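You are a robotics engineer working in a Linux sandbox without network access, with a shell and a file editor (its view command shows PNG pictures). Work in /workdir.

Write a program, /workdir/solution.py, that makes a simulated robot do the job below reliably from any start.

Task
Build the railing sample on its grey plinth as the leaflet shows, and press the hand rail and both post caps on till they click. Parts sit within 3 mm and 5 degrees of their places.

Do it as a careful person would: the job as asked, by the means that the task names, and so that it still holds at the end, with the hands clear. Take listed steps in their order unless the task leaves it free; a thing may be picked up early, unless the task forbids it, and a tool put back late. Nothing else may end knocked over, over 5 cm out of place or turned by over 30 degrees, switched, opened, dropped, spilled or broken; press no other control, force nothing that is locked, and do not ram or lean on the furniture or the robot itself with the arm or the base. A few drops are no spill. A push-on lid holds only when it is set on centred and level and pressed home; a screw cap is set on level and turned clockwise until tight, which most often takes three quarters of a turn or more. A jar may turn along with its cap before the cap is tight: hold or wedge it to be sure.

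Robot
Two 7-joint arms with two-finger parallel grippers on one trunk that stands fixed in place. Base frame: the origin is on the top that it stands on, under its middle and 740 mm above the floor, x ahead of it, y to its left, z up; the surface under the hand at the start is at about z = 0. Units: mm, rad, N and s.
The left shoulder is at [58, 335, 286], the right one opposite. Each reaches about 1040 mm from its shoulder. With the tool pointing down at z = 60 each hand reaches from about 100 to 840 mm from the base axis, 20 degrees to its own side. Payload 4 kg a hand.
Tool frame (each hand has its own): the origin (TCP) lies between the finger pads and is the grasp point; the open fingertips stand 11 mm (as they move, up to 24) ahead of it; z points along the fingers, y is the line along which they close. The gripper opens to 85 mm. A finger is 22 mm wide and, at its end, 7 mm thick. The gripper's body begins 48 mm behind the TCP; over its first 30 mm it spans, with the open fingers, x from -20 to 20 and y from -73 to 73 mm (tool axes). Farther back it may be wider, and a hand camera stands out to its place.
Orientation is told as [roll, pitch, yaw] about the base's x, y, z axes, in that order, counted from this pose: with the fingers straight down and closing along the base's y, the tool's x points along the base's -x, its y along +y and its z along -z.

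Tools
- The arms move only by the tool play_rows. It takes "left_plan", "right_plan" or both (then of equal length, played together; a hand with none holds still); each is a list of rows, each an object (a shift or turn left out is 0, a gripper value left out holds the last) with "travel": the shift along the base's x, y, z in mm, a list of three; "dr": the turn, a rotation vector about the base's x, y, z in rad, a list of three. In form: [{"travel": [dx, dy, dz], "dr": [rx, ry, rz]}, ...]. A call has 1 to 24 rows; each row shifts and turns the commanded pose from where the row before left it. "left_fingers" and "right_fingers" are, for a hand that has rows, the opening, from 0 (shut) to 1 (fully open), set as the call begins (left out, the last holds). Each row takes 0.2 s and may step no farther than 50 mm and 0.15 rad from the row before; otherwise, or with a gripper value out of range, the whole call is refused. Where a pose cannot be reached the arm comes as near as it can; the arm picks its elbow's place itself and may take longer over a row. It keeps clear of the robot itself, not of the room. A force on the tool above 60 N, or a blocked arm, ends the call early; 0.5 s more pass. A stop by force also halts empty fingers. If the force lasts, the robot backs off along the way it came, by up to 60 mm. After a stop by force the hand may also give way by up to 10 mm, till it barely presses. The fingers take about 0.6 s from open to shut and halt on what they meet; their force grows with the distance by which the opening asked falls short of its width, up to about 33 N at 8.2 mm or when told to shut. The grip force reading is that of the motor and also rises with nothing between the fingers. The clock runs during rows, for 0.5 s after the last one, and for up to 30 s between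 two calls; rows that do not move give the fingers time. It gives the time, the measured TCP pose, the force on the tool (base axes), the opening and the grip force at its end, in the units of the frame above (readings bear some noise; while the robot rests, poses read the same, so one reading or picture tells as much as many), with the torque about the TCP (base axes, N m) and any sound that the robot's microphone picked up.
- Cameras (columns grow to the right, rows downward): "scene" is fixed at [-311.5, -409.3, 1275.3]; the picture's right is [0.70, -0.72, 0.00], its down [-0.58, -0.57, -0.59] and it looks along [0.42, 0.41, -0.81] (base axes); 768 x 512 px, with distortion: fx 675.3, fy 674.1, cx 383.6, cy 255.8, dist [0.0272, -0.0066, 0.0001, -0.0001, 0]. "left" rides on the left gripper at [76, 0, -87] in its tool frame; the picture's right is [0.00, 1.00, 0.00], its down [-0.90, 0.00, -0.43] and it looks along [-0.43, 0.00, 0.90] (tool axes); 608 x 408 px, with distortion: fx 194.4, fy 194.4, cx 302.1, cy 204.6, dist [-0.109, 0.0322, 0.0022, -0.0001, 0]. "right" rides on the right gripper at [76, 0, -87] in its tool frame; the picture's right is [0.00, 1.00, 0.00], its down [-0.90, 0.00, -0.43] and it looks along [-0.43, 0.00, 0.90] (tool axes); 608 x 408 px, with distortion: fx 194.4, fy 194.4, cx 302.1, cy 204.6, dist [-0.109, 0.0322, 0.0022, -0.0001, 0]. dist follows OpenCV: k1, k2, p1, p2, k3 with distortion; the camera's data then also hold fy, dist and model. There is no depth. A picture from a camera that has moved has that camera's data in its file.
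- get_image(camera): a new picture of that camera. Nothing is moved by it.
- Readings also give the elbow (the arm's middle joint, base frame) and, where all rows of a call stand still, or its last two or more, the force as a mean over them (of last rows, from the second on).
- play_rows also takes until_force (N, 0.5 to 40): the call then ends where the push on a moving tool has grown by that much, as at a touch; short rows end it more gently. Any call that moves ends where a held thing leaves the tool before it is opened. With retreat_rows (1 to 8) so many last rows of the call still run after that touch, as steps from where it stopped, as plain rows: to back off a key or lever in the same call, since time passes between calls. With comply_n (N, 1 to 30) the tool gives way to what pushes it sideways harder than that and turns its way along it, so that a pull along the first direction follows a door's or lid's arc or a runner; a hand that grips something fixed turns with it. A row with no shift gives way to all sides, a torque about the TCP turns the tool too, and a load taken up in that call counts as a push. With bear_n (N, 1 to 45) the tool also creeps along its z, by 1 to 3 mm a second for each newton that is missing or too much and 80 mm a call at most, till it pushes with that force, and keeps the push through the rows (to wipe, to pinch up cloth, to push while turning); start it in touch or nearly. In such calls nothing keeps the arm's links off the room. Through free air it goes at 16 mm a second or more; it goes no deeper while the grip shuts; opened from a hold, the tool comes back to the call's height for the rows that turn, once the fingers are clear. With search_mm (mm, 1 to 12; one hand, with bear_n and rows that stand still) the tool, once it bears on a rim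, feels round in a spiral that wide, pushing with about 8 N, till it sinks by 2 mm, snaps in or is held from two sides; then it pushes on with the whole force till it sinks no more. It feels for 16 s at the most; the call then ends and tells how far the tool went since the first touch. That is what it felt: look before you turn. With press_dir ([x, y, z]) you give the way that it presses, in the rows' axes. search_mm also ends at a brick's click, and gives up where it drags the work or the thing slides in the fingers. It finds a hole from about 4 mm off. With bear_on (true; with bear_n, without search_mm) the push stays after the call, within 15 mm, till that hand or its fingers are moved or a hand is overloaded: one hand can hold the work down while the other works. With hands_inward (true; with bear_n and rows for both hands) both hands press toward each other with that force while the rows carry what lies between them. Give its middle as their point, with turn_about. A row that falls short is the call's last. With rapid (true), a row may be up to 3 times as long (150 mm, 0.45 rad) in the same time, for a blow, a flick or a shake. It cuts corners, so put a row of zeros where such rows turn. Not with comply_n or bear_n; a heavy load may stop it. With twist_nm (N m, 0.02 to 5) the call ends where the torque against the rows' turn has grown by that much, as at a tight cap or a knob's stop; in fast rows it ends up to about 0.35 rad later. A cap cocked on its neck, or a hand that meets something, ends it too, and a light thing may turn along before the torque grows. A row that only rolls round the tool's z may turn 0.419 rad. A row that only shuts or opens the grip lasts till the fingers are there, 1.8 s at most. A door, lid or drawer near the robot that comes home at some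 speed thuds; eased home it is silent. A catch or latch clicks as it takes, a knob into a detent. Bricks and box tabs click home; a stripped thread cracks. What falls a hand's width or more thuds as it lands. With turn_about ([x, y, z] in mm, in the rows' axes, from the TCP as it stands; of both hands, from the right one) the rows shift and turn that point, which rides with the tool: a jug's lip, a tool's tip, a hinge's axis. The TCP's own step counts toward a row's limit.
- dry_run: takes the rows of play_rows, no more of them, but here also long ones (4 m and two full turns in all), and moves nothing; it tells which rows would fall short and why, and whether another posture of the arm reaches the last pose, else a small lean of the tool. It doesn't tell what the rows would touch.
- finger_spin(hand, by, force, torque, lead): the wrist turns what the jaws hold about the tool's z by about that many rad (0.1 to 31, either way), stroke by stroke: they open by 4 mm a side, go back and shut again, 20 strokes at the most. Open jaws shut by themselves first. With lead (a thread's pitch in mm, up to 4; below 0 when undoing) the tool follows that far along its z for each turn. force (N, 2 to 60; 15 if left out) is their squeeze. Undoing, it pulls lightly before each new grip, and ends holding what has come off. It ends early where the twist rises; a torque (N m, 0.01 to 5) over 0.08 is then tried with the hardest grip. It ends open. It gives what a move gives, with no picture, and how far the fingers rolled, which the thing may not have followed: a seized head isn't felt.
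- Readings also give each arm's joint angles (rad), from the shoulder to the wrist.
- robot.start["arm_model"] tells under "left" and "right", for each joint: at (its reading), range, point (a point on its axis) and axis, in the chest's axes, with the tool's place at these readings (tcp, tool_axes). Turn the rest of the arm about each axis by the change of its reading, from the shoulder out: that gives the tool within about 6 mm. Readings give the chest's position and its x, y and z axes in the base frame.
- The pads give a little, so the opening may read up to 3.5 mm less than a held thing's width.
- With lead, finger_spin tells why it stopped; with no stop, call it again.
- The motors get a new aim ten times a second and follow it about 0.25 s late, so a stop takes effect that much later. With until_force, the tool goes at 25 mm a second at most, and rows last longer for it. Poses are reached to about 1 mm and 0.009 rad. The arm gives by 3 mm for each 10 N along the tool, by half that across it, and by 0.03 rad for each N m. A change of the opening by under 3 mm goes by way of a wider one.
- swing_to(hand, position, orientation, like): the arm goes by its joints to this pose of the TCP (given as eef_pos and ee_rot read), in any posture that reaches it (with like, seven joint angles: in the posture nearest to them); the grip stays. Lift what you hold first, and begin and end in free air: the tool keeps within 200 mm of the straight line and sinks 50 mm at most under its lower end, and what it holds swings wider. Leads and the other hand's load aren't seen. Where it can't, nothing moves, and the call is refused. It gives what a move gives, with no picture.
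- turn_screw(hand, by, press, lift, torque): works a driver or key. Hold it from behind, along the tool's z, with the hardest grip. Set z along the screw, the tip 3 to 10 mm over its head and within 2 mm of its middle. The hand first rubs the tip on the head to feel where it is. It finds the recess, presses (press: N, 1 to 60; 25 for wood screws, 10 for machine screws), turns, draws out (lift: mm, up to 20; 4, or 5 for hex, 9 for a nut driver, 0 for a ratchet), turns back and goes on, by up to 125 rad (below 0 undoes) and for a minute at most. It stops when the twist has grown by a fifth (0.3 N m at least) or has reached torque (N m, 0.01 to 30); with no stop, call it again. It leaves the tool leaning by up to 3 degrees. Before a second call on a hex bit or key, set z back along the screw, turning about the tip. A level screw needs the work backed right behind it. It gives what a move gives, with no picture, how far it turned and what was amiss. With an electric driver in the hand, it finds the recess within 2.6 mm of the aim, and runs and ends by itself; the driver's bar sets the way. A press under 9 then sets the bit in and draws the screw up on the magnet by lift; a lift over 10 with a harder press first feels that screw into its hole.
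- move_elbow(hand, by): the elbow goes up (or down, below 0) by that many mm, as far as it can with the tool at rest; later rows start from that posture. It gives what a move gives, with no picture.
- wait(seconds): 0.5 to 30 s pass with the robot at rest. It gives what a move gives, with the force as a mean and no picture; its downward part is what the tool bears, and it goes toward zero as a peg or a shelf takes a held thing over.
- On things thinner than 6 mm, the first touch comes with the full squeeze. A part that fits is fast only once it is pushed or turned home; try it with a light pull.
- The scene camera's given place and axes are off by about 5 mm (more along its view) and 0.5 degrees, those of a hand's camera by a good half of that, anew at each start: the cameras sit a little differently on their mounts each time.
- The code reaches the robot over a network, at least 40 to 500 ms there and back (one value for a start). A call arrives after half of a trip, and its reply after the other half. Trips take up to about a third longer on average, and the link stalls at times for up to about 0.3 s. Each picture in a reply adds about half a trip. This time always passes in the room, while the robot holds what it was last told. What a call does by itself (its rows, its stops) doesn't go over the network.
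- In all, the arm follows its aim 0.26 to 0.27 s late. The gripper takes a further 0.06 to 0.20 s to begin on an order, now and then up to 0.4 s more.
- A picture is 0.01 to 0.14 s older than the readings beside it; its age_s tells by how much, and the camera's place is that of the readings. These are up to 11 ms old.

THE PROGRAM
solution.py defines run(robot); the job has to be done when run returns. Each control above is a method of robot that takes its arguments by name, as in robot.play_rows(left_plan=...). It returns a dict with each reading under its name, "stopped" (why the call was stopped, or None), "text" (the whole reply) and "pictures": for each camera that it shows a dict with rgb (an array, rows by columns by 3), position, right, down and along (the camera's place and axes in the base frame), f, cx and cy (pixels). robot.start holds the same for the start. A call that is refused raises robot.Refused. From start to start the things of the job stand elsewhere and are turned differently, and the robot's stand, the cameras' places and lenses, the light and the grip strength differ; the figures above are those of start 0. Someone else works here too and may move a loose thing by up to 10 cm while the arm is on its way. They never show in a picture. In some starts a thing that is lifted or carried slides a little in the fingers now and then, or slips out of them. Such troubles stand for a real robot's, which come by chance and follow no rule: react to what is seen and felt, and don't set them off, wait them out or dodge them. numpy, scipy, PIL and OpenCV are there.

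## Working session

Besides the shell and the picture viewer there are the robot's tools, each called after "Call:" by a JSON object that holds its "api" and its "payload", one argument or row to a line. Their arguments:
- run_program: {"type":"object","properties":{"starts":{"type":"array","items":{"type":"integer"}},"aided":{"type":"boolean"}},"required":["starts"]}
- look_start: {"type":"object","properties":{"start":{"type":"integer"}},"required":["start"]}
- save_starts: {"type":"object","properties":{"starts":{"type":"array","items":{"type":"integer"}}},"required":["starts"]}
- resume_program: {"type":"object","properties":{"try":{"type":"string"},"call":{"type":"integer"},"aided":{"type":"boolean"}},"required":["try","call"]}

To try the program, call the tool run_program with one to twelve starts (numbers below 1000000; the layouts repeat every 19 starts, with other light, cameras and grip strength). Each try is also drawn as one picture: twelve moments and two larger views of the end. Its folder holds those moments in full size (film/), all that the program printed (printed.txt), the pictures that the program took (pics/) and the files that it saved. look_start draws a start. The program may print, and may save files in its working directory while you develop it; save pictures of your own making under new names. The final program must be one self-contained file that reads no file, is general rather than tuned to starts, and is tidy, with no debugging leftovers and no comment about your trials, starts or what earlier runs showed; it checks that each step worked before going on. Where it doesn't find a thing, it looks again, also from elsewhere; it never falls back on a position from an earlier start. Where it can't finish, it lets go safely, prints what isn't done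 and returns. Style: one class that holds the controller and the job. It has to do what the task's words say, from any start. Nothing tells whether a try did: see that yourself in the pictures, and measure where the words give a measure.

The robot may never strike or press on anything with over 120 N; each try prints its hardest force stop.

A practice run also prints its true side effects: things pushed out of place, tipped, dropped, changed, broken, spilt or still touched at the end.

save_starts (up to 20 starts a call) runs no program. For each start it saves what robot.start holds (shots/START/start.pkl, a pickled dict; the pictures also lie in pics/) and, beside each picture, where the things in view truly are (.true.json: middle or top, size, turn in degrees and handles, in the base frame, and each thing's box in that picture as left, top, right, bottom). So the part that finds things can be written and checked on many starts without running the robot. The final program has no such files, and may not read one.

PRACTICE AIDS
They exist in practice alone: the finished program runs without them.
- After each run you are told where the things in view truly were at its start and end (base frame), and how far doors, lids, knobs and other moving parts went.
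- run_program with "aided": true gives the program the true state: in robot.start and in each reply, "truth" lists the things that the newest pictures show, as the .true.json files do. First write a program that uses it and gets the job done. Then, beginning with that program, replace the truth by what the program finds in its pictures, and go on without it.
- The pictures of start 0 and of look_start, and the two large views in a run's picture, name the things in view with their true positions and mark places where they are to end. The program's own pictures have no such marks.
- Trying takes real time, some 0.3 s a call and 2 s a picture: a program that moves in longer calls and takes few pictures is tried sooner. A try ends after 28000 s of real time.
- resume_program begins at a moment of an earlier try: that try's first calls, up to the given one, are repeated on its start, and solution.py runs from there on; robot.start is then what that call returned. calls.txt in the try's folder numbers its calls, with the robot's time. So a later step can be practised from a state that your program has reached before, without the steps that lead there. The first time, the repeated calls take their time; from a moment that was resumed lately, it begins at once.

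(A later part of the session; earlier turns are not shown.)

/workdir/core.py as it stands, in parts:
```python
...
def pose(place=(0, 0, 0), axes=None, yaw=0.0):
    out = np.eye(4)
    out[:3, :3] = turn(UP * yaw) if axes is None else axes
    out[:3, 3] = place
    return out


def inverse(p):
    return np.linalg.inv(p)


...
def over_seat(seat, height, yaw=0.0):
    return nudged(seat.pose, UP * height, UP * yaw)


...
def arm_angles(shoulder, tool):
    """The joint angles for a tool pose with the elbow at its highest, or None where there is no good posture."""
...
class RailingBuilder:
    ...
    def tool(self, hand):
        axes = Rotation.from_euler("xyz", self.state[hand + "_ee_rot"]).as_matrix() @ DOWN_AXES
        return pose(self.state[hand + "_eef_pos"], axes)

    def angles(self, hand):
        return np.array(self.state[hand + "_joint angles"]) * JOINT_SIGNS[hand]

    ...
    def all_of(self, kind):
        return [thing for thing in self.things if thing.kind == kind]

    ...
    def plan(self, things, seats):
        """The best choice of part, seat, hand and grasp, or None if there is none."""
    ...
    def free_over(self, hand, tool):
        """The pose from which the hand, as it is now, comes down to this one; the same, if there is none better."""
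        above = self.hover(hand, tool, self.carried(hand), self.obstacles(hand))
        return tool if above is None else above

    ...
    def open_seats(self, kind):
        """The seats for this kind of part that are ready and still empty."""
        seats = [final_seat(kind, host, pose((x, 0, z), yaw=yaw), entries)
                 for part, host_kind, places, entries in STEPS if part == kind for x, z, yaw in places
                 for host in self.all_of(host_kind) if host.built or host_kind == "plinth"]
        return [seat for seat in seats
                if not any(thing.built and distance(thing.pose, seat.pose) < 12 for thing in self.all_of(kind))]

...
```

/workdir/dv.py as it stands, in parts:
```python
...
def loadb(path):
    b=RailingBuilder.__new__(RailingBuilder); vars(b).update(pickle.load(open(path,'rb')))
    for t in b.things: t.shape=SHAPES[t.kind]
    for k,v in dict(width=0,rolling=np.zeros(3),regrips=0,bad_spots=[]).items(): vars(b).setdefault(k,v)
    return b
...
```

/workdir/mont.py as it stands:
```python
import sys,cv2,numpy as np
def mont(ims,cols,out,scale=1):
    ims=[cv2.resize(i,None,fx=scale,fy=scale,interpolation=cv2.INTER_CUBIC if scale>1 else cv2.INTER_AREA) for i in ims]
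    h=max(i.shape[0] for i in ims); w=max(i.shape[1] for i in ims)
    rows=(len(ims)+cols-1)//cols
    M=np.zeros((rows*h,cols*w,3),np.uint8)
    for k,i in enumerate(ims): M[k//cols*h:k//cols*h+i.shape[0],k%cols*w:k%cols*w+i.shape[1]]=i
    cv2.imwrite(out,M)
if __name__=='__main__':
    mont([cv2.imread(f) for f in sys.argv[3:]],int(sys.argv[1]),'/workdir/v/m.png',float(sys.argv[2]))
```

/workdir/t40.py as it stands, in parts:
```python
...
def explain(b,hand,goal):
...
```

```bash
cd /workdir && for s in 105 106 111; do echo == $s; grep -E "PICK|TROUBLE|DRAG|LOOK|FOUND|SETDOWN|SWINGCARRY" runs/030_start$s/log.txt | cut -c1-200 | grep -B2 -A4 TROUBLE; done
```

```text
== 105
SWINGCARRY baluster
SWINGCARRY baluster
TROUBLE #352 the right arm finds no free way at (476.9 -235.1 399.8)
SETDOWN #352 baluster (450.0 -320.0 0.0) (0.0 0.0 1.0)
PICK #360 baluster right (451.8 -319.6 -0.0) pitch 0.0 open 30 30 to (388.3 232.1 57.2) cost 1.0 cpu 52
SWINGCARRY baluster
SWINGCARRY baluster
--
SWINGCARRY baluster
SWINGCARRY baluster
TROUBLE #379 the right arm finds no free way at (465.1 -321.4 400.3)
SETDOWN #379 baluster (450.0 -320.0 0.0) (0.0 0.0 1.0)
PICK #386 baluster right (444.4 -223.4 8.0) pitch 0.2 open 30 30 to (388.3 232.1 57.2) cost 1.5 cpu 73
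TROUBLE #400 the baluster slipped out of the fingers at (499.3 129.1 154.0)
LOOK #401 [[500.0, 132.0]]
FOUND [('baluster', '(505.3 94.8 62.3)', '(0.0 -0.0 1.0)')]
PICK #410 baluster left (505.3 94.8 0.0) pitch 0.0 open 30 30 to (388.0 262.9 57.2) cost 1.1 cpu 77
PICK #437 baluster right (451.7 -321.2 -0.0) pitch -0.2 open 30 30 to (387.6 232.6 57.3) cost 2.7 cpu 77
--
PICK #577 cap left (188.0 329.2 -0.0) pitch -0.4 open 70 70 to (387.2 319.6 244.1) cost 4.4 cpu 84
DRAG #599 cap left ['(46.2 432.0 77.7)', '(46.2 432.0 37.7)', '(71.2 475.3 37.7)'] (0.4 -0.4 -0.8)
TROUBLE #608 the cap had to be drawn into the open
LOOK #610 [[56.0, 440.0]]
FOUND [('cap', '(81.4 484.5 15.3)', '(0.0 0.0 1.0)')]
PICK #620 cap left (81.4 484.5 0.0) pitch -0.4 open 70 70 to (387.6 20.8 244.3) cost 5.0 cpu 93
== 106
PICK #293 baluster right (371.5 -287.4 8.0) pitch 0.0 open 30 30 to (386.6 101.2 57.0) cost 0.5 cpu 37
PICK #317 baluster right (335.7 -283.7 8.0) pitch 0.0 open 30 30 to (386.3 132.4 56.9) cost 0.6 cpu 38
TROUBLE #332 the baluster has slid in the fingers at (384.1 141.3 249.5)
SETDOWN #332 baluster (270.0 160.0 0.0) (0.0 0.0 1.0)
PICK #340 baluster right (299.8 -280.1 8.0) pitch 0.0 open 30 30 to (386.3 163.2 57.0) cost 1.0 cpu 40
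PICK #362 baluster left (269.9 161.3 -0.0) pitch 0.0 open 30 30 to (386.7 132.2 57.0) cost 1.1 cpu 41
PICK #384 top rail left (402.6 389.0 0.0) pitch 0.0 open 44 44 to (386.6 70.4 168.1) cost 0.9 cpu 42
--
PICK #477 cap left (168.2 238.7 -0.0) pitch -0.4 open 70 70 to (385.7 220.2 243.5) cost 4.2 cpu 47
DRAG #497 cap left ['(295.9 549.8 76.3)', '(295.9 549.8 36.3)', '(295.9 499.8 36.3)'] (-0.5 0.5 -0.7)
TROUBLE #505 the cap had to be drawn into the open
LOOK #506 [[289.0, 543.0]]
FOUND [('cap', '(289.9 493.5 15.2)', '(0.0 0.0 1.0)')]
PICK #510 cap left (289.9 493.5 -0.0) pitch -0.2 open 70 70 to (386.5 -80.1 243.6) cost 2.6 cpu 51
== 111
PICK #242 baluster right (397.5 -483.5 8.0) pitch 0.0 open 30 30 to (337.7 -142.3 57.1) cost 0.5 cpu 33
PICK #263 baluster right (362.0 -489.8 8.0) pitch 0.0 open 30 30 to (337.8 -111.8 57.0) cost 0.5 cpu 34
TROUBLE #277 the baluster slipped out of the fingers at (419.7 -106.6 196.5)
LOOK #278 [[419.0, -106.0]]
FOUND [('baluster', '(439.7 -124.5 62.3)', '(-0.0 0.0 1.0)')]
PICK #286 baluster right (439.7 -124.5 0.0) pitch 0.0 open 30 30 to (337.2 -81.0 57.0) cost 0.2 cpu 38
PICK #305 baluster right (326.6 -496.4 8.0) pitch 0.0 open 30 30 to (337.6 -49.7 57.2) cost 0.8 cpu 39
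TROUBLE #317 the baluster slipped out of the fingers at (362.3 -364.8 152.4)
LOOK #318 [[362.0, -365.0]]
FOUND [('baluster', '(324.8 -400.6 62.3)', '(0.0 0.0 1.0)')]
PICK #326 baluster right (324.8 -400.6 0.0) pitch 0.0 open 30 30 to (337.3 -19.3 57.1) cost 0.5 cpu 43
PICK #348 baluster right (291.3 -502.8 8.0) pitch 0.0 open 30 30 to (337.3 12.5 57.1) cost 0.8 cpu 43
--
PICK #390 baluster right (220.2 -516.1 8.0) pitch 0.0 open 30 30 to (337.5 -49.2 56.9) cost 1.1 cpu 46
PICK #414 top rail right (338.4 241.7 -0.0) pitch 0.0 open 44 44 to (337.4 -81.1 168.0) cost 1.1 cpu 47
TROUBLE #428 the top rail slipped out of the fingers at (283.9 234.3 50.7)
LOOK #429 [[283.0, 235.0]]
FOUND [('top rail', '(332.3 246.7 9.0)', '(0.0 -0.0 1.0)')]
PICK #450 top rail left (332.3 246.7 -0.0) pitch -0.2 open 44 44 to (337.3 -80.7 168.0) cost 2.6 cpu 61
PICK #496 hand rail left (342.3 353.2 0.0) pitch -0.2 open 58 58 to (337.0 -80.9 176.0) cost 2.0 cpu 62
PICK #526 light right (104.8 -463.9 0.0) pitch -0.4 open 60 60 to (337.4 -230.2 209.8) cost 4.6 cpu 64
PICK #546 light right (218.3 -278.3 -0.0) pitch -0.4 open 60 60 to (337.1 69.7 209.9) cost 4.6 cpu 65
TROUBLE #549 the right arm finds no free way at (331.4 -242.0 400.2)
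PICK #550 light right (218.3 -278.3 -0.0) pitch -0.6 open 60 60 to (337.1 69.7 209.9) cost 5.1 cpu 88
PICK #569 cap right (217.5 37.6 -0.0) pitch 0.0 open 70 70 to (336.7 69.4 243.4) cost 0.5 cpu 89
PICK #589 cap left (0.7 200.6 -0.0) pitch -0.4 open 70 70 to (337.3 -230.4 243.4) cost 5.5 cpu 90
SWINGCARRY cap
--
SWINGCARRY cap
SWINGCARRY cap
TROUBLE #607 the left arm finds no free way at (-70.2 263.3 391.6)
SETDOWN #607 cap (150.0 220.0 0.0) (0.0 0.0 1.0)
SWINGCARRY cap
TROUBLE #610 in recovery the cap slipped out of the fingers
LOOK #611 [[4.0, 181.0], [-31.0, 224.0], [-67.0, 266.0]]
FOUND [('cap', '(-61.0 242.7 15.2)', '(-0.0 -0.0 1.0)')]
PICK #631 cap left (-61.0 242.7 -0.0) pitch -0.4 open 70 70 to (337.5 -230.7 243.4) cost 4.8 cpu 119
TROUBLE #634 the left arm finds no free way at (378.6 332.9 400.8)
PICK #635 cap left (-61.0 242.7 -0.0) pitch -0.6 open 70 70 to (337.5 -230.7 243.4) cost 5.7 cpu 178
TROUBLE #636 the left arm finds no free way at (378.5 332.9 402.2)
PICK #637 cap right (-61.0 242.7 -0.0) pitch 0.0 open 70 70 to (337.5 -230.7 243.4) cost 6.8 cpu 198
```

```bash
cd /workdir && cat src/f_motion.py
```

```text
class RailingBuilder:
    """Drives the two arms, keeps track of the parts and builds the railing."""

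    def __init__(self, robot):
        self.robot = robot
        self.state = dict(robot.start)
        chest = np.array(robot.start["chest position"])
        self.shoulder = {hand: np.r_[robot.start["arm_model"][hand]["point"][0][:2], 0] + chest for hand in HANDS}
        self.base = {hand: np.vstack([column(*self.shoulder[hand][:2], 0, 200, 50),
                                      column(*self.shoulder[hand][:2], 200, 340, 60)]) for hand in HANDS}
        self.aim = {hand: self.tool(hand) for hand in HANDS}
        self.opening = dict.fromkeys(HANDS, OPEN)
        self.parked = dict.fromkeys(HANDS, False)
        self.hand = "right"  # the hand that moved last
        self.held = None
        self.width = 0.0  # the held part's width between the fingers
        self.in_hand = self.gripped = None  # the held part's pose in the tool's frame: now, and when it was gripped
        self.misread = np.eye(4)  # how the camera's idea of that pose is off
        self.marks = None  # where the camera last saw the held part's edges
        self.clicked = False  # whether a click was heard since the last part was picked up
        self.searches = self.regrips = 0
        self.mirages = []  # poses at which a closer look did not show what seemed to be there
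        self.things = []
        self.doubtful = []  # spots round which the table has to be looked over again
        self.failed = []  # tool poses at which a grasp or a swing came to nothing
        self.bad_spots = []  # spare places that could not be got to
        self.rolling = np.zeros(3)  # the side of a rail that was last rolled to the top
        pictures = robot.start["pictures"]
        self.white = {name: table_colour(picture["rgb"]) for name, picture in pictures.items()}
        self.mounts = {hand: np.eye(4) for hand in HANDS}
        self.camera_seat = inverse(self.tool("left")) @ camera_pose(pictures["left"])
        self.views = [self.view_of(name, picture) for name, picture in pictures.items()]
        self.far_x, self.far_y, self.room = measure_room(self.views)
        self.clutter = np.array([slab(0, 290, 2000)])

    # ------------------------------------------------------------------------ readings and plain moves

    def call(self, control, **arguments):
        """Use one of the robot's controls, take in its readings, and notice a click or a lost part."""
        reply = getattr(self.robot, control)(**arguments)
        self.state.update(reply)
        self.clicked |= any(sound in reply["text"].partition("heard:")[2] for sound in ("snap", "click"))
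        if self.held is not None:
            thing, before = self.held, self.held.pose
            thing.pose = self.tool(self.hand) @ self.in_hand
            if self.state[self.hand + "_width"] < self.width - 6 or "left the tool" in reply["text"]:
                self.held, self.aim[self.hand] = None, self.tool(self.hand)
                self.fingers(self.hand, self.width + 5)
                self.lose(thing, before if control == "swing_to" else None)
                raise Trouble(f"the {thing.kind} slipped out of the fingers")
        return reply

    def tool(self, hand):
        axes = Rotation.from_euler("xyz", self.state[hand + "_ee_rot"]).as_matrix() @ DOWN_AXES
        return pose(self.state[hand + "_eef_pos"], axes)

    def angles(self, hand):
        return np.array(self.state[hand + "_joint angles"]) * JOINT_SIGNS[hand]

    def force(self, hand):
        return float(np.linalg.norm(self.state[hand + "_contact_force"]))

    def move(self, hand, goal, control, /, **arguments):
        """Make a move and keep track of the commanded pose; tell why the move stopped early, if it did."""
        self.hand, self.parked[hand] = hand, False
        stopped = self.call(control, **arguments)["stopped"]
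        self.aim[hand] = self.tool(hand) if stopped or distance(goal, self.tool(hand)) > 4 else goal
        return stopped

    def slide(self, hand, goal, step=25.0, **guard):
        """Move the tool on a straight line."""
        shift, spin = goal[:3, 3] - self.aim[hand][:3, 3], turn_between(self.aim[hand], goal)
        count = min(24, int(max(np.linalg.norm(shift), np.linalg.norm(spin) * 200) / step) + 1)
        rows = [{"travel": (shift / count).tolist(), "dr": (spin / count).tolist()}] * count
        return self.move(hand, goal, "play_rows", **{hand + "_plan": rows}, **guard)

    def follow(self, hand, tools, **guard):
        """Move the tool gently through these poses, as far as they are in reach; tell whether all were."""
        tools = poses_between([self.aim[hand]] + tools, 15)
        for first in range(1, len(tools), 24):
            part = [self.aim[hand]] + tools[first:first + 24]
            rows = [{"travel": (b - a)[:3, 3].tolist(), "dr": turn_between(a, b).tolist()}
                    for a, b in zip(part, part[1:])]
            if len(rows) > 2 and "fall short" in self.robot.dry_run(**{hand + "_plan": rows})["text"]:
                return False
            if self.move(hand, part[-1], "play_rows", **{hand + "_plan": rows}, **guard):
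                self.doubtful.append(self.tool(hand)[:2, 3])
                raise Trouble(f"the {hand} arm was held up on its way")
            if self.aim[hand] is not part[-1]:
                return False
        return True

    def settle(self, hand, goal):
        """Move the tool to a pose in free air and take up what it falls short."""
        for _ in range(3):
            if not self.follow(hand, [goal], until_force=6):
                raise Trouble(f"the place is out of the {hand} arm's reach")
            here = self.tool(hand)
            if math.dist(goal[:2, 3], here[:2, 3]) < 0.8 and np.linalg.norm(turn_between(here, goal)) < 0.005:
                return
            self.aim[hand] = here

    def fingers(self, hand, opening):
        """Open or shut the fingers and tell how wide they end."""
        self.call("play_rows", **{hand + "_plan": [{}], hand + "_fingers": min(opening / OPEN, 1.0)})
        self.opening[hand] = max(opening, self.state[hand + "_width"])
        return self.state[hand + "_width"]

    def swing(self, hand, angles):
        tool = arm_frames(self.shoulder[hand], angles)[2]
        orientation = Rotation.from_matrix(tool[:3, :3] @ DOWN_AXES).as_euler("xyz")
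        if self.move(hand, tool, "swing_to", hand=hand, position=tool[:3, 3].tolist(),
                     orientation=orientation.tolist(), like=(angles * JOINT_SIGNS[hand]).tolist()):
            self.doubtful.append(self.tool(hand)[:2, 3])
            raise Trouble(f"the {hand} arm met something on its way")

    # ------------------------------------------------------------------------ keeping clear

    def others(self, *but):
        return [thing for thing in self.things if not any(thing is skipped for skipped in but)]

    def all_of(self, kind):
        return [thing for thing in self.things if thing.kind == kind]

    def robot_boxes(self, hand):
        return np.vstack([self.base[hand], arm_boxes(self.shoulder[hand], self.angles(hand)),
                          placed(hand_boxes(self.opening[hand]), self.tool(hand))])

    def obstacles(self, hand, but=(), other_arm=True):
        """All that stands round this arm, less the held part and the things given."""
        other = other_hand(hand)
        return np.vstack([self.room, self.clutter, MAST, self.robot_boxes(other) if other_arm else self.base[other],
                          boxes_of(self.others(self.held, *but))])

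    def carried(self, hand):
        """The boxes of the hand and of what it holds, in the tool's frame."""
        boxes = hand_boxes(self.opening[hand])
        if self.held is not None and hand == self.hand:
            return np.vstack([boxes, placed(self.held.shape.boxes, self.in_hand)])
        return boxes

    def gap(self, hand, postures, carried, obstacles):
        """The smallest gap of hand, load and arm to the obstacles over these postures."""
        shoulder = self.shoulder[hand]
        hands = np.vstack([placed(carried, arm_frames(shoulder, angles)[2]) for angles in postures])
        arms = np.vstack([arm_boxes(shoulder, angles) for angles in postures])
        return min(clearance(hands, np.vstack([obstacles, self.base[hand]])), clearance(arms, obstacles) + MARGIN)

    def swing_gap(self, hand, start, end, carried, obstacles):
        """The gap along a swing; none at all if the tool would dip on its way."""
        postures, track = swing_path(self.shoulder[hand], start, end)
        if track[:, 2].min() < min(track[0, 2], track[-1, 2]) - 40:
            return -math.inf
        return self.gap(hand, postures, carried, obstacles)

    def route(self, hand, goal, refused=()):
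        """The quickest free chain of swings to these joint angles, by way of raised and upright poses."""
        start, shoulder = self.angles(hand), self.shoulder[hand]
        carried, obstacles = self.carried(hand), self.obstacles(hand)
        gaps = [self.gap(hand, [start], carried, obstacles), max(3, self.gap(hand, [goal], carried, obstacles))]
        ends = [min(MARGIN, 0.7 * gap, gap - 1) for gap in gaps]
        nodes = [start, goal] + [arm_angles(shoulder, raised(arm_frames(shoulder, angles)[2], rise))
                                 for angles in (start, goal) for rise in (60, 130, 210, 300)]
        for share, radius, height in itertools.product((0, 0.33, 0.67, 1), (240, 400, 540), (280, 400)):
            between = start + share * (goal - start)
            for roll in {between[6], start[6], goal[6]}:
                nodes.append(upright_angles(shoulder, between[0], radius, height, roll))
        nodes = [node for node in nodes if node is not None]
        queue, chains = [(0.0, 0.0, 0, 0)], {}
        while queue and 1 not in chains:
            _, spent, node, last = heapq.heappop(queue)
            leg = np.array([nodes[last], nodes[node]])
            needed = min(ends[0] if last == 0 else MARGIN, ends[1] if node == 1 else MARGIN)
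            if node in chains or node and self.swing_gap(hand, *leg, carried, obstacles) < needed:
                continue
            stops = [leg[0]] + swing_stops(shoulder, *leg)
            if node and any(np.abs(piece - other).max() < 0.3 for piece in zip(stops, stops[1:]) for other in refused):
                continue
            chains[node] = chains[last] + stops[1:] if node else []
            for onward, angles in enumerate(nodes):
                cost = spent + np.abs(angles - nodes[node]).max() + 0.1 * np.abs(angles - nodes[node]).sum() + 0.5
                heapq.heappush(queue, (cost + np.abs(goal - angles).max() + 0.5 * (onward != 1), cost, onward, node))
        return chains.get(1, [])

    def travel(self, hand, goal):
        """Bring the arm to these joint angles through free air: by another way or from higher up, if need be."""
        refused = []
        for _ in range(6):
            route = self.route(hand, goal, refused)
            try:
                for angles in route:
                    self.swing(hand, angles)
            except self.robot.Refused:
                refused.append(np.array([self.angles(hand), angles]))
                continue
            if route:
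                return
            if self.tool(hand)[2, 3] > CEILING - 10:
                break
            self.withdraw(hand, 60)
        raise Trouble(f"the {hand} arm finds no free way")

    def parking(self, hand, keep_clear):
        """A raised posture out to the arm's own side, as far round as the wall and the other arm's work allow."""
        side = 1 if hand == "left" else -1
        obstacles = np.vstack([self.obstacles(hand, other_arm=False), keep_clear])
        for heading, (radius, height) in itertools.product(np.arange(1.3, -0.7, -0.1),
                                                           ((320, 400), (200, 450), (450, 400))):
            angles = upright_angles(self.shoulder[hand], side * heading, radius, height, self.angles(hand)[6])
            if self.gap(hand, [angles], self.carried(hand), obstacles) > 1.5 * MARGIN:
                return angles
        return None

    def park(self, hand, keep_clear=NO_BOXES):
        """Take an arm out of the other one's way."""
        if not self.parked[hand] or clearance(self.robot_boxes(hand)[6:], keep_clear) < MARGIN:
            angles = self.parking(hand, keep_clear)
            if angles is None:
                raise Trouble(f"the {hand} arm cannot make room")
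            self.travel(hand, angles)
            self.parked[hand] = True
```

```bash
cd /workdir && cat t40.py; cat dv.py | head -60; grep -n -A28 "^PICK" runs/030_start105/log.txt | sed -n '/#33[0-9] baluster/,/SETDOWN/p' | cut -c1-190 | head -70
```

```text
from t31 import *
def explain(b,hand,goal):
    start,sh=b.angles(hand),b.shoulder[hand]
    carried,obs=b.carried(hand),b.obstacles(hand)
    print('start',start,'goal',goal)
    names=[('room',b.room),('clutter',b.clutter),('mast',MAST),('other',b.robot_boxes(other_hand(hand)))]+[(t.kind,boxes_of([t])) for t in b.others(b.held)]
    for lab,q in (('start',start),('goal',goal)):
        T=arm_frames(sh,q)[2]
        print(lab,T[:3,3],T[:3,2],'gap',b.gap(hand,[q],carried,obs),'own',clearance(placed(carried,T),b.base[hand]),sorted((round(min(clearance(placed(carried,T),B),clearance(arm_boxes(sh,q),B)+15),1),n) for n,B in names)[:3])
        for rise in (60,130,210,300):
            a=arm_angles(sh,raised(T,rise))
            print('  rise',rise,a,None if a is None else (b.gap(hand,[a],carried,obs),b.swing_gap(hand,q,a,carried,obs)))
    t=time.time(); r=b.route(hand,goal); print('route',len(r),time.time()-t)
if __name__=='__main__':
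    b=loadb(states('024_start69')[-2])
    p=b.plan([t for t in b.all_of('light') if not t.built],b.open_seats('light'))
    hand,thing,tool=p.hand,p.thing,p.pick.tools[-1]; b.opening[hand]=p.pick.opening
    tips = heights_of(placed(finger_boxes(p.pick.opening), tool))[0]
    clear = min(heights_of(boxes_of([thing]))[1] - tips, 45) + 8
    above=b.hover(hand,raised(tool,clear+6)); print(p.hand,tool[:3,3],above[:3,3],p.cost)
    explain(b,hand,arm_angles(b.shoulder[hand],above))
    b=loadb(states('024_start71')[-2])
    p=b.plan([t for t in b.all_of('skirt') if not t.built],b.open_seats('skirt'))
    hand,thing,tool=p.hand,p.thing,p.pick.tools[-1]; b.opening[hand]=p.pick.opening
    tips = heights_of(placed(finger_boxes(p.pick.opening), tool))[0]
    clear = min(heights_of(boxes_of([thing]))[1] - tips, 45) + 8
    above=b.hover(hand,raised(tool,clear+6)); print(p.hand,tool[:3,3],above[:3,3],p.cost)
    explain(b,hand,arm_angles(b.shoulder[hand],above))
import core
from core import *
import pickle,sys,time,json,functools,geo
from mont import mont
np.set_printoptions(precision=2,suppress=True,linewidth=200)
class Fake:
    class Refused(Exception): pass
    def __init__(s,i): s.start=geo.st(i%19); s.n=0; s.t=0
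def loadv(n,run='007'):
    V,fx,fy=pickle.load(open(f'runs/{run}_start{n}/views.pkl','rb'))
    for v in V:
        im=v.image.astype(np.float32); v.image=im*(100/np.median(im[is_table(im)],0)).astype(np.float32)
    return V,fx,fy
def draw(view,things,sc=1,crop=None):
    im=cv2.resize(view.image[:,:,::-1].clip(0,255).astype(np.uint8),None,fx=sc,fy=sc,interpolation=cv2.INTER_CUBIC)
    boxes=boxes_of(things)
    for t in things:
        e=visible_edges(view,t,boxes)
        for u in e.pixels: cv2.circle(im,tuple(((u+.5)*sc*16-8).astype(int)),12,(0,0,255),-1,cv2.LINE_AA,4)
    if crop: im=im[crop[1]*sc:crop[3]*sc,crop[0]*sc:crop[2]*sc]
    return im
NAMES={'post skirt':'skirt','post sleeve':'sleeve','foot block':'block','amber post light':'light','thick bottom rail':'bottom rail','silver top rail':'top rail'}
def truth_err(i,things):
    out=[]
    for t in json.load(open(f'/workdir/shots/{i%19}/pics/000_scene.true.json'))['things']:
        k=NAMES.get(t['name'])
        if not k: continue
        c=[(np.linalg.norm(apply(x.pose,[7 if k=='sleeve' else 0,0,0])[:2]-t['centre'][:2]),math.degrees(wrap(yaw_of(x.pose)-math.radians(t['yaw']),2*math.pi/x.shape.turns))) for x in things if x.kind==k]
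        d,a=min(c) if c else (999,0)
        out.append((k,round(d,1),round(a)))
    return out
import glob,os
def picview(path,camera=None,own=None):
    j=json.load(open(path[:-4]+'.json')); rgb=cv2.imread(path)[:,:,::-1].copy()
    im=rgb*(100/table_colour(rgb)); t=im[::2,::2][is_table(im[::2,::2])]
    if len(t)>1500: im*=100/np.median(t,0)
    return SimpleNamespace(hand=path.split('_')[-1][:-4],camera=camera_pose(j) if camera is None else camera,image=im.astype(np.float32),own_boxes=np.zeros((0,15)) if own is None else own,dist=np.array(j['dist']),focal=np.array([j['f'],j['fy']]),centre=np.array([j['cx'],j['cy']]))
def fitviews(run):
    F=pickle.load(open(f'runs/{run}/fits.pkl','rb')); P=[(p,np.array(json.load(open(p[:-4]+'.json'))['position'])) for p in sorted(glob.glob(f'runs/{run}/pics/*.png')) if 'scene' not in p]
    out=[]
    for n,kind,cam,own,T in F:
        c=[(np.linalg.norm(x-cam[:3,3]),abs(int(os.path.basename(p)[:3])-n),p) for p,x in P]
        p=min(c)[2]
        out.append((n,kind,picview(p,cam,own),[new_thing(k,a) for k,a in T]))
    return out
def loadb(path):
    b=RailingBuilder.__new__(RailingBuilder); vars(b).update(pickle.load(open(path,'rb')))
    for t in b.things: t.shape=SHAPES[t.kind]
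    for k,v in dict(width=0,rolling=np.zeros(3),regrips=0,bad_spots=[]).items(): vars(b).setdefault(k,v)
    return b
def callviews(run,b,n0,n1,width=44):
    out=[]
    for p in sorted(glob.glob(f'runs/{run}/pics/*.png')):
        if 'scene' in p: continue
        out.append(p)
    return out
import re
def states(run): return sorted(glob.glob(f'runs/{run}/state_*.pkl'),key=lambda f:int(re.search(r'state_(\d+)',f)[1]))
def surveyviews(run,b,mounts=None,limit=99):
    V=[]
402-INSERT #333 baluster True (1.0 0.2 -0.5)(0.2 -0.1 -0.1) clicked False
403-  #334 714s  r fingers=30 > (388.3 201.4 173.6) F(0.2 0.0 -0.1) w 30.3 
404-  #335 716s  r d=(0.0 0.0 59.9) > (386.5 201.1 233.3) F(0.3 -1.0 -0.1) w 30.3 
405-  #336 fit baluster (-0.6 -0.4 -1.5)(-0.0 0.0 -0.2) sup 0.86 gaps 0.00 seen 27
406-  #336 fit plinth (0.1 0.1 -0.1)(0.0 -0.0 -0.0) sup 0.83 gaps 0.00 seen 274
407-SITS #336 baluster (-0.7 -0.5 -1.4)(-0.0 0.0 -0.2) True
408:PICK #336 baluster right (475.4 -241.7 8.0) pitch 0.0 open 30 30 to (388.3 232.1 57.2) cost 0.9 cpu 35
409-  #337 718s  r fingers=30 > (386.8 200.8 233.0) F(0.1 0.2 0.0) w 30.3 
410-  #338 721s sw r  > (475.9 -242.0 191.9) F(-0.4 -0.9 -0.1) w 30.3 
411-  #339 723s  r uf=6 d=(0.0 0.0 -20.0) > (474.4 -241.1 171.7) F(0.3 -0.1 -0.2) w 30.3 
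412-  #340 724s  r uf=6 d=(1.1 -0.6 0.0) > (476.0 -242.1 171.8) F(0.2 0.0 0.4) w 30.3 
413-  #341 725s  r uf=6 d=(-0.5 0.4 -0.1) > (476.0 -241.6 171.6) F(-0.5 0.8 0.3) w 30.3 
414-  #342 fit baluster (-1.2 -0.2 -0.0)(0.0 -0.0 -0.0) sup 0.79 gaps 0.00 seen 30
415-LOCATE #342 baluster (-1.2 -0.2 -0.0)(0.0 -0.0 -0.0) -0.0
416-  #343 727s  r uf=6 d=(-1.8 0.0 -5.9) > (473.9 -241.6 164.9) F(-0.7 -0.6 -0.3) w 30.3 
417-  #344 730s  r uf=5 d=(0.0 0.0 -40.2) > (473.8 -241.9 125.1) F(-0.1 -0.3 0.7) w 30.3 
418-  #345 732s  r fingers=0 > (473.8 -241.9 125.4) F(0.4 0.8 0.6) w 14.2 
419-  #346 fit baluster (-0.1 -0.0 -0.1)(0.0 -0.1 -0.0) sup 0.63 gaps 0.00 seen 44
420-  #347 734s  r uf=15 d=(0.0 0.0 14.0) > (474.4 -240.7 139.2) F(0.0 0.4 0.4) w 14.2 
421-SWINGCARRY baluster
422-  #348 736s  r d=(0.2 0.9 34.7) > (476.2 -238.4 173.4) F(-0.6 0.4 -0.5) w 14.2 
423-SWINGCARRY baluster
424-  #349 741s  r d=(1.8 2.3 59.2) > (475.5 -237.2 232.8) F(0.4 -0.3 0.4) w 14.2 
425-SWINGCARRY baluster
426-  #350 747s  r d=(-0.7 1.2 59.4) > (477.2 -235.9 292.2) F(0.1 0.1 0.2) w 14.2 
427-SWINGCARRY baluster
428-  #351 752s  r d=(1.7 1.3 59.4) > (477.5 -236.0 351.9) F(-0.5 -0.6 -0.3) w 14.2 
429-SWINGCARRY baluster
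430-  #352 756s  r d=(0.3 -0.1 47.8) > (476.9 -235.1 399.8) F(-0.3 -0.2 -1.2) w 14.2 
431-TROUBLE #352 the right arm finds no free way at (476.9 -235.1 399.8)
432-SETDOWN #352 baluster (450.0 -320.0 0.0) (0.0 0.0 1.0)
```

```bash
cd /workdir && cat src/e_arm.py
```

```text
# ---------------------------------------------------------------------------- the robot's shape and reach

UPPER_ARM, FOREARM, WRIST = 420.8, 314.4, 309.5
JOINT_SIGNS = {"left": np.array([-1, 1, 1, 1, 1, 1, 1]), "right": np.array([1, 1, -1, 1, -1, 1, -1])}
FLANGE = np.diag([-1.0, -1.0, 1.0])
HAND_BOXES = np.array([slab(-145, -78, 38, 45), slab(-120, -70, 21, 20, at=(79, 0)),
                       slab(-145, -95, 25, 15, at=(55, 0)), slab(-170, -128, 25, 48, at=(62, 0)),
                       slab(-124, -75, 12, 20, at=(-47, 0)),
                       slab(-220, -140, 42, 46), slab(-WRIST - 45, -220, 42, 46)])


def other_hand(hand):
    return HANDS[hand == "left"]


def hand_boxes(opening):
    return np.vstack([HAND_BOXES, finger_boxes(opening)])


def beam(a, b, radius):
    """A box round the line from a to b."""
    along = unit(np.subtract(b, a))
    across = unit(np.cross(along, UP + [0.001, 0, 0]))
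    axes = np.c_[across, np.cross(along, across), along]
    return np.r_[np.add(a, b) / 2, radius, radius, np.linalg.norm(np.subtract(b, a)) / 2, axes.ravel()]


def column(x, y, z0, z1, radius):
    """Three boxes that together fill an upright cylinder."""
    return np.vstack([placed([slab(z0, z1, radius * 0.93, radius * 0.54)], pose((x, y, 0), yaw=yaw))
                      for yaw in (0, math.pi / 3, -math.pi / 3)])


MAST = np.vstack([column(0, 0, 0, 100, 50), beam((0, 0, 110), (-165, -10, 745), 22),
                  slab(90, 125, 95, 26, at=(-18, 0)), slab(740, 950, 110, at=(-120, 0))])


def arm_angles(shoulder, tool):
    """The joint angles for a tool pose with the elbow at its highest, or None where there is no good posture."""
    x, y, z = tool[:3, 3] - WRIST * tool[:3, 2] - shoulder
    span = math.sqrt(x * x + y * y + z * z)
    if not 251 < span < 728 or math.hypot(x, y) < 120:
        return None
    heading = math.atan2(y, x)
    bend = math.acos((span ** 2 - UPPER_ARM ** 2 - FOREARM ** 2) / (2 * UPPER_ARM * FOREARM))
    lift = math.atan2(math.hypot(x, y), z) - math.atan2(FOREARM * math.sin(bend), UPPER_ARM + FOREARM * math.cos(bend))
    m = (turn((0, 0, heading)) @ turn((0, lift + bend, 0))).T @ tool[:3, :3] @ FLANGE
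    angles = np.array([heading, lift, 0, bend, math.atan2(m[1, 2], m[0, 2]), math.acos(min(1.0, max(-1.0, m[2, 2]))),
                       math.atan2(m[2, 1], -m[2, 0])])
    fine = abs(heading) < 2.9 and abs(angles[4]) < 2.4 and 0.1 < angles[5] < 1.95 and abs(angles[6]) < 2.9
    return angles if fine else None


def strain(angles):
    """How awkward a posture is: near a straight wrist, a straight elbow or a joint's limit."""
    return float(np.maximum([8 * (0.4 - angles[5]), 4 * (0.7 - angles[3]), 6 * (angles[3] - 2.35),
                             4 * (angles[5] - 1.75), abs(angles[4]) - 1.2, 2 * (abs(angles[6]) - 2.6)], 0).sum())


def upright_angles(shoulder, heading, radius, height, roll):
    """The joint angles with the fingers straight down at this bearing, distance and height."""
    place = (shoulder[0] + radius * math.cos(heading), shoulder[1] + radius * math.sin(heading), height)
    return arm_angles(shoulder, pose(place, turn(UP * (heading + math.pi - np.clip(roll, -2.8, 2.8))) @ DOWN_AXES))


def arm_frames(shoulder, angles):
    """The elbow, the wrist and the tool's pose at these joint angles."""
    axes, place, stops = np.eye(3), shoulder, []
    for i, angle in enumerate(angles):
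        axes = axes @ turn((0, angle, 0) if i % 2 else (0, 0, angle))
        if i % 2:
            place = place + axes[:, 2] * (UPPER_ARM, FOREARM, WRIST)[i // 2]
            stops.append(place)
    return stops[0], stops[1], pose(place, axes @ FLANGE)


def swing_path(shoulder, start, end):
    """The postures on a swing, and the tool's places in them."""
    postures = np.linspace(start, end, int(np.abs(end - start) @ [600, 650, 350, 450, 300, 310, 130] / 35) + 3)
    return postures, np.array([arm_frames(shoulder, angles)[2][:3, 3] for angles in postures])


def swing_stops(shoulder, start, end):
    """The ends of the pieces into which a swing has to be cut, for the tool to stray no farther than it may."""
    track, middle = swing_path(shoulder, start, end)[1], (start + end) / 2
    if np.linalg.norm(track - np.linspace(track[0], track[-1], len(track)), axis=1).max() < 170:
        return [end]
    return swing_stops(shoulder, start, middle) + swing_stops(shoulder, middle, end)


def arm_boxes(shoulder, angles):
    """The upper arm and the forearm, with room for the elbow to wander."""
    elbow, wrist, _ = arm_frames(shoulder, angles)
    return np.array([beam(shoulder + 0.2 * (elbow - shoulder), elbow + 0.1 * (elbow - shoulder), 58),
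                     beam(elbow, wrist + 0.12 * (wrist - elbow), 52)])


def arm_and_hand(shoulder, angles):
    return np.vstack([arm_boxes(shoulder, angles), placed(hand_boxes(OPEN), arm_frames(shoulder, angles)[2])])


def clearance(first, second, enough=30.0):
    """The smallest gap between two sets of boxes, below zero where they overlap, at most `enough`."""
    def extent(boxes):
        return np.einsum("nij,nj->ni", np.abs(boxes[:, 6:].reshape(-1, 3, 3)), boxes[:, 3:6])

    if not len(first) or not len(second):
        return enough
    near = (np.abs(first[:, None, :3] - second[:, :3]) < extent(first)[:, None] + extent(second) + enough).all(-1)
    if not near.any():
        return enough
    i, j = np.nonzero(near)
    a, b = first[i], second[j]
    axes_a, axes_b = a[:, 6:].reshape(-1, 3, 3), b[:, 6:].reshape(-1, 3, 3)
    rows_a, rows_b = axes_a.transpose(0, 2, 1), axes_b.transpose(0, 2, 1)
    crossed = np.cross(rows_a[:, :, None], rows_b[:, None]).reshape(-1, 9, 3)
    crossed = np.where(np.linalg.norm(crossed, axis=-1, keepdims=True) > 1e-3, unit(crossed), rows_a[:, :1])
    tests = np.concatenate([rows_a, rows_b, crossed], 1)
    gaps = (np.abs(tests @ (b - a)[:, :3, None]) - np.abs(tests @ axes_a) @ a[:, 3:6, None]
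            - np.abs(tests @ axes_b) @ b[:, 3:6, None])
    return min(enough, float(gaps.max(1).min()))


# ---------------------------------------------------------------------------- carrying a part low

def relief(boxes, corner, size, underside=False):
    """A map in cells of 5 mm: the highest top of the boxes over each cell, or their lowest underside."""
    out = np.full(size, np.inf if underside else 0, np.float32)
    corners = corners_of(boxes)
    levels = corners[..., 2].min(1) if underside else corners[..., 2].max(1)
    for k in np.argsort(-levels if underside else levels):
        hull = cv2.convexHull(np.round((corners[k, :, 1::-1] - corner[::-1]) / 5 * 16).astype(np.int32))
        cv2.fillConvexPoly(out, hull, float(levels[k]), shift=4)
    return out


def low_track(kind, start, goal, spin, load, obstacles, posture):
    """A part's poses from start to goal, as low as they can be, and over bare table where that is not far round.

    load holds the boxes of hand and part in the part's frame; posture gives the joint angles for a part's pose.
    """
    line = (goal - start)[:2, 3]
    steps, turns = max(1, round(np.linalg.norm(line) / 25)), math.ceil(abs(spin) / 0.25)
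    ahead, aside = line / steps, unit(line[::-1] * [1, -1]) * 25
    corner, span, gap = start[:2, 3] - 2000, 72, headroom(kind)
    tops = cv2.dilate(relief(obstacles[corners_of(obstacles)[..., 2].min(1) < 280], corner, (800, 800)),
                      cv2.getStructuringElement(cv2.MORPH_ELLIPSE, (5, 5)))

    @functools.cache
    def undersides(k):
        frames = [pose(axes=turn(UP * spin * share) @ start[:3, :3])
                  for share in np.clip((k + np.array([-0.5, 0, 0.5])) / max(turns, 1), 0, 1)]
        return [relief(np.vstack([placed(boxes, frame) for frame in frames]), np.full(2, -5 * span),
                       (2 * span + 1,) * 2, underside=True) for boxes in (load, grown(SHAPES[kind].boxes, 20))]

    @functools.cache
    def stop(i, j, k):
        place = start[:2, 3] + i * ahead + j * aside
        row, column = np.round((place - corner) / 5).astype(int)
        below = tops[row - span:row + span + 1, column - span:column + span + 1]
        hand, landing = undersides(k)
        at = pose((*place, (below - hand).max() + gap), turn(UP * spin * k / max(turns, 1)) @ start[:3, :3])
        return at, posture(at), 1 + at[2, 3] / 50 + 3 * (below[landing < np.inf].max() > 0)

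    queue, before, end = [(0.0, 0.0, (0, 0, 0), None)], {}, (steps, 0, turns)
    while queue and end not in before:
        _, spent, node, last = heapq.heappop(queue)
        at, angles, risk = stop(*node)
        if node in before or angles is None or (last and np.abs(angles - stop(*last)[1]).max() > 1):
            continue
        before[node] = last
        for move in itertools.product((-1, 0, 1), (-1, 0, 1), (0, 1)):
            i, j, k = onward = tuple(a + b for a, b in zip(node, move))
            if onward not in before and -4 <= i <= steps + 4 and abs(j) <= 8 and k <= turns:
                there, _, next_risk = stop(*onward)
                cost = spent + 25 * math.hypot(*move) * max(risk, next_risk) + abs(there[2, 3] - at[2, 3])
                heapq.heappush(queue, (cost + 32 * math.dist(onward, end), cost, onward, node))
    if end not in before:
        return None
    chain = [end]
    while before[chain[-1]]:
        chain.append(before[chain[-1]])
    track = [stop(*node)[0] for node in reversed(chain)]
    heights = ndimage.maximum_filter1d([at[2, 3] for at in track], 3)
    return [start] + [raised(at, height - at[2, 3]) for at, height in zip(track, heights)] + [goal]
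```

```bash
cd /workdir && cat > t60.py <<'E'
from t40 import *
def nxt(b,kind):
    things=[t for t in b.all_of(kind) if not t.built]
    return b.plan(things,b.open_seats(kind))
b=loadb('runs/030_start105/state_336.pkl')
p=nxt(b,'baluster'); hand=p.hand
print(p.hand,p.seat.pose[:3,3],p.cost,b.parked, b.tool('left')[:3,3], b.angles('left'), b.far_x,b.far_y)
b2=loadb('runs/030_start105/state_360.pkl')
print(b2.tool('left')[:3,3], b2.parked)
# state with the part held
b.held,b.in_hand,b.hand=p.thing,inverse(p.grasp),hand
b.opening[hand]=14
goal=over_seat(p.seat,*p.way[0])@p.grasp
above=b.free_over(hand,goal); print(goal[:3,3],above[:3,3])
explain(b,hand,arm_angles(b.shoulder[hand],above))
print(b.clutter[:,:6])
E
python t60.py
```

```text
right [388.3  232.12  57.2 ] 0.9325039082934604 {'left': True, 'right': False} [113.7 522.6 450.3] [ 1.23 -0.26  0.05  1.61  0.01  1.78  0.89] 744.0 688.0
[113.7 522.5 450.3] {'left': True, 'right': False}
[388.21 232.14 232.7 ] [388.21 232.14 232.7 ]
start [ 0.88  0.86  0.39  0.82 -0.29  1.5  -0.41] goal [ 1.04  0.93  0.    0.63 -0.    1.58 -0.53]
start [389.22 203.53 229.62] [-0.  0. -1.] gap -7.264859170084243 own 30.0 [(-7.3, 'baluster'), (21.4, 'baluster'), (30.0, 'baluster')]
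  rise 60 [ 1.02  0.84  0.    0.63  0.    1.67 -0.55] (-7.08062407547639, -8.059772383683352)
  rise 130 None None
  rise 210 None None
  rise 300 None None
goal [388.21 232.14 232.7 ] [ 0. -0. -1.] gap 17.991653507223315 own 30.0 [(18.0, 'baluster'), (30.0, 'baluster'), (30.0, 'baluster')]
  rise 60 [ 1.04  0.96  0.    0.36 -0.    1.82 -0.53] (17.98301920435084, 17.98301920435084)
  rise 130 None None
  rise 210 None None
  rise 300 None None
route 1 0.014136075973510742
[[  280.    -469.75    30.      18.75    12.5     30.  ]
 [  282.5   -427.25    30.      16.25    30.      30.  ]
 [  283.75  -394.75    30.      15.       2.5     30.  ]
 [  311.25  -468.5     30.      12.5     11.25    30.  ]
 [  312.5   -427.25    30.      13.75    30.      30.  ]
 [  305.    -394.75    30.       6.25     2.5     30.  ]
 [  400.    -487.25    30.      18.75    30.      30.  ]
 [  400.    -427.25    30.      18.75    30.      30.  ]
 [  397.5   -384.75    30.      21.25    12.5     30.  ]
 [  443.75  -487.25    30.      25.      30.      30.  ]
 [  443.75  -427.25    30.      25.      30.      30.  ]
 [  441.25  -387.25    30.      22.5     10.      30.  ]
 [    0.   -1016.     145.    2000.     500.     145.  ]]
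```

```bash
cd /workdir && grep -l "no free way" runs/02[4-9]*/printed.txt runs/030*/printed.txt; grep -h "Trying again" runs/027*/printed.txt runs/029*/printed.txt runs/030*/printed.txt | sort | uniq -c | sort -rn; ls runs/030_start111/*.pkl runs/030_start105/*.pkl | tr '\n' ' '; cat ed.py; cat t31.py | head -30
```

```text
runs/024_start57/printed.txt
runs/024_start65/printed.txt
runs/024_start67/printed.txt
runs/024_start69/printed.txt
runs/024_start71/printed.txt
runs/024_start75/printed.txt
runs/025_start73/printed.txt
runs/029_start92/printed.txt
runs/030_start105/printed.txt
runs/030_start111/printed.txt
     13 Trying again: the bottom rail had to be drawn into the open.
     12 Trying again: the baluster slipped out of the fingers.
      4 Trying again: the top rail slipped out of the fingers.
      4 Trying again: the sleeve slipped out of the fingers.
      4 Trying again: the skirt has slid in the fingers.
      4 Trying again: the left arm finds no free way.
      4 Trying again: the cap had to be drawn into the open.
      3 Trying again: the skirt is not where it was.
      3 Trying again: the right arm finds no free way.
      3 Trying again: the light slipped out of the fingers.
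      3 Trying again: the cap slipped out of the fingers.
      2 Trying again: the light is not where it was.
      2 Trying again: the block slipped out of the fingers.
      2 Trying again: the block is not where it was.
      1 Trying again: the sleeve has slid in the fingers.
      1 Trying again: the skirt slipped out of the fingers.
      1 Trying again: the place is out of the left arm's reach.
      1 Trying again: the hand rail has slid in the fingers.
      1 Trying again: the hand rail had to be drawn into the open.
      1 Trying again: the bottom rail slipped out of the fingers.
      1 Trying again: the bottom rail has slid in the fingers.
      1 Trying again: the block has slid in the fingers.
      1 Trying again: the baluster has slid in the fingers.
runs/030_start105/fits.pkl runs/030_start105/look_410.pkl runs/030_start105/look_620.pkl runs/030_start105/state_102.pkl runs/030_start105/state_124.pkl runs/030_start105/state_161.pkl runs/030_start105/state_190.pkl runs/030_start105/state_217.pkl runs/030_start105/state_242.pkl runs/030_start105/state_26.pkl runs/030_start105/state_263.pkl runs/030_start105/state_290.pkl runs/030_start105/state_314.pkl runs/030_start105/state_336.pkl runs/030_start105/state_360.pkl runs/030_start105/state_386.pkl runs/030_start105/state_401.pkl runs/030_start105/state_410.pkl runs/030_start105/state_437.pkl runs/030_start105/state_464.pkl runs/030_start105/state_502.pkl runs/030_start105/state_52.pkl runs/030_start105/state_529.pkl runs/030_start105/state_554.pkl runs/030_start105/state_577.pkl runs/030_start105/state_608.pkl runs/030_start105/state_610.pkl runs/030_start105/state_620.pkl runs/030_start105/state_642.pkl runs/030_start105/state_78.pkl runs/030_start111/fits.pkl runs/030_start111/look_286.pkl runs/030_start111/look_326.pkl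 runs/030_start111/look_439.pkl runs/030_start111/look_450.pkl runs/030_start111/look_616.pkl runs/030_start111/look_622.pkl runs/030_start111/look_631.pkl runs/030_start111/state_118.pkl runs/030_start111/state_136.pkl runs/030_start111/state_160.pkl runs/030_start111/state_183.pkl runs/030_start111/state_218.pkl runs/030_start111/state_24.pkl runs/030_start111/state_242.pkl runs/030_start111/state_263.pkl runs/030_start111/state_278.pkl runs/030_start111/state_286.pkl runs/030_start111/state_305.pkl runs/030_start111/state_318.pkl runs/030_start111/state_326.pkl runs/030_start111/state_348.pkl runs/030_start111/state_369.pkl runs/030_start111/state_390.pkl runs/030_start111/state_414.pkl runs/030_start111/state_429.pkl runs/030_start111/state_45.pkl runs/030_start111/state_450.pkl runs/030_start111/state_496.pkl runs/030_start111/state_526.pkl runs/030_start111/state_546.pkl runs/030_start111/state_550.pkl runs/030_start111/state_569.pkl runs/030_start111/state_589.pkl runs/030_start111/state_610.pkl runs/030_start111/state_611.pkl runs/030_start111/state_62.pkl runs/030_start111/state_631.pkl runs/030_start111/state_635.pkl runs/030_start111/state_637.pkl runs/030_start111/state_659.pkl runs/030_start111/state_99.pkl def sub(f,a,b):
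    f='/workdir/'+f; s=open(f).read(); assert s.count(a)==1,(f,a,s.count(a)); open(f,'w').write(s.replace(a,b))
def between(f,a,z,b):
    f='/workdir/'+f; s=open(f).read(); i=s.index(a); j=s.index(z,i) if z else len(s); open(f,'w').write(s[:i]+b+s[j:])
from dv import *
cv2.setNumThreads(1)
def put(b,hand,q):
    T=arm_frames(b.shoulder[hand],q)[2]; b.aim[hand]=T; b.state[hand+'_joint angles']=q*JOINT_SIGNS[hand]; b.state[hand+'_eef_pos']=T[:3,3]; b.state[hand+'_ee_rot']=Rotation.from_matrix(T[:3,:3]@DOWN_AXES).as_euler('xyz')
def dry(b):
    out=[]
    while kind:=next((k for k,*_ in STEPS if b.open_seats(k)),None):
        seats=b.open_seats(kind); things=[t for t in b.all_of(kind) if not t.built]
        if not things: out.append(kind+':MISSING'); break
        p=b.plan(things,seats) or b.plan_clearing(things[0]) or b.plan_stopover(things,seats)
        if p is None: t,s=things[0],seats[0]; out.append(f'{kind}:NONE@{t.pose[:2,3].round()}')
        else:
            t,s=p.thing,p.seat
            if not s.host or p.cost>9: out.append(f'{t.kind}{"" if s.host else " STOP"+str(s.pose[:2,3])}:{p.cost:.0f}')
            put(b,other_hand(p.hand),b.parking(other_hand(p.hand),p.room)); put(b,p.hand,p.put.chain[0])
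        t.pose=s.pose; t.built=bool(s.host)
        if len(out)>12: break
    return out
if __name__=='__main__':
  for run in sys.argv[1:]:
    i=int(run[9:]); b=loadb(states(run)[0]); V=surveyviews(run,b,None,14)
    b.room[1,0]=b.far_x+55
    b.mounts={h:np.eye(4) for h in HANDS}; b.clutter=np.array([slab(0,290,2000)]); b.things=[]; b.mirages=[]
    b.views=V; rounds=[]; b.sweep=lambda *a:(rounds.append(1),[])[1]; b.slide=lambda *a,**k:None
    t=time.process_time(); b.survey(); t=time.process_time()-t
    sup=[evidence(x,sorted(V,key=lambda v:distance(v.camera,x.pose))[:7],b.others(x)).support for x in b.things if x.kind!='baluster']
    E=truth_err(i,b.things); err=[d for k,d,a in E if d<20]
    print(run,len(V),'rounds',len(rounds),f'{t:.0f}s sup {np.mean(sup):.2f} min {min(sup):.2f} err {np.sqrt(np.mean(np.square(err))):.2f}',[e for e in E if e[1]>3 or abs(e[2])>3],b.missing(),[(t.pose-b.things[0].pose)[:2,3].round() for t in b.all_of('leaflet')],len(b.clutter),*[f"{m[:3,3].round(1)}{np.degrees(turn_between(np.eye(4),m)).round(1)}" for h,m in b.mounts.items()])
    pickle.dump({k:v for k,v in vars(b).items() if k not in('views','sweep','slide')},open(f'v/sv{i}.pkl','wb'))
    print('     ',dry(b),flush=True)
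```

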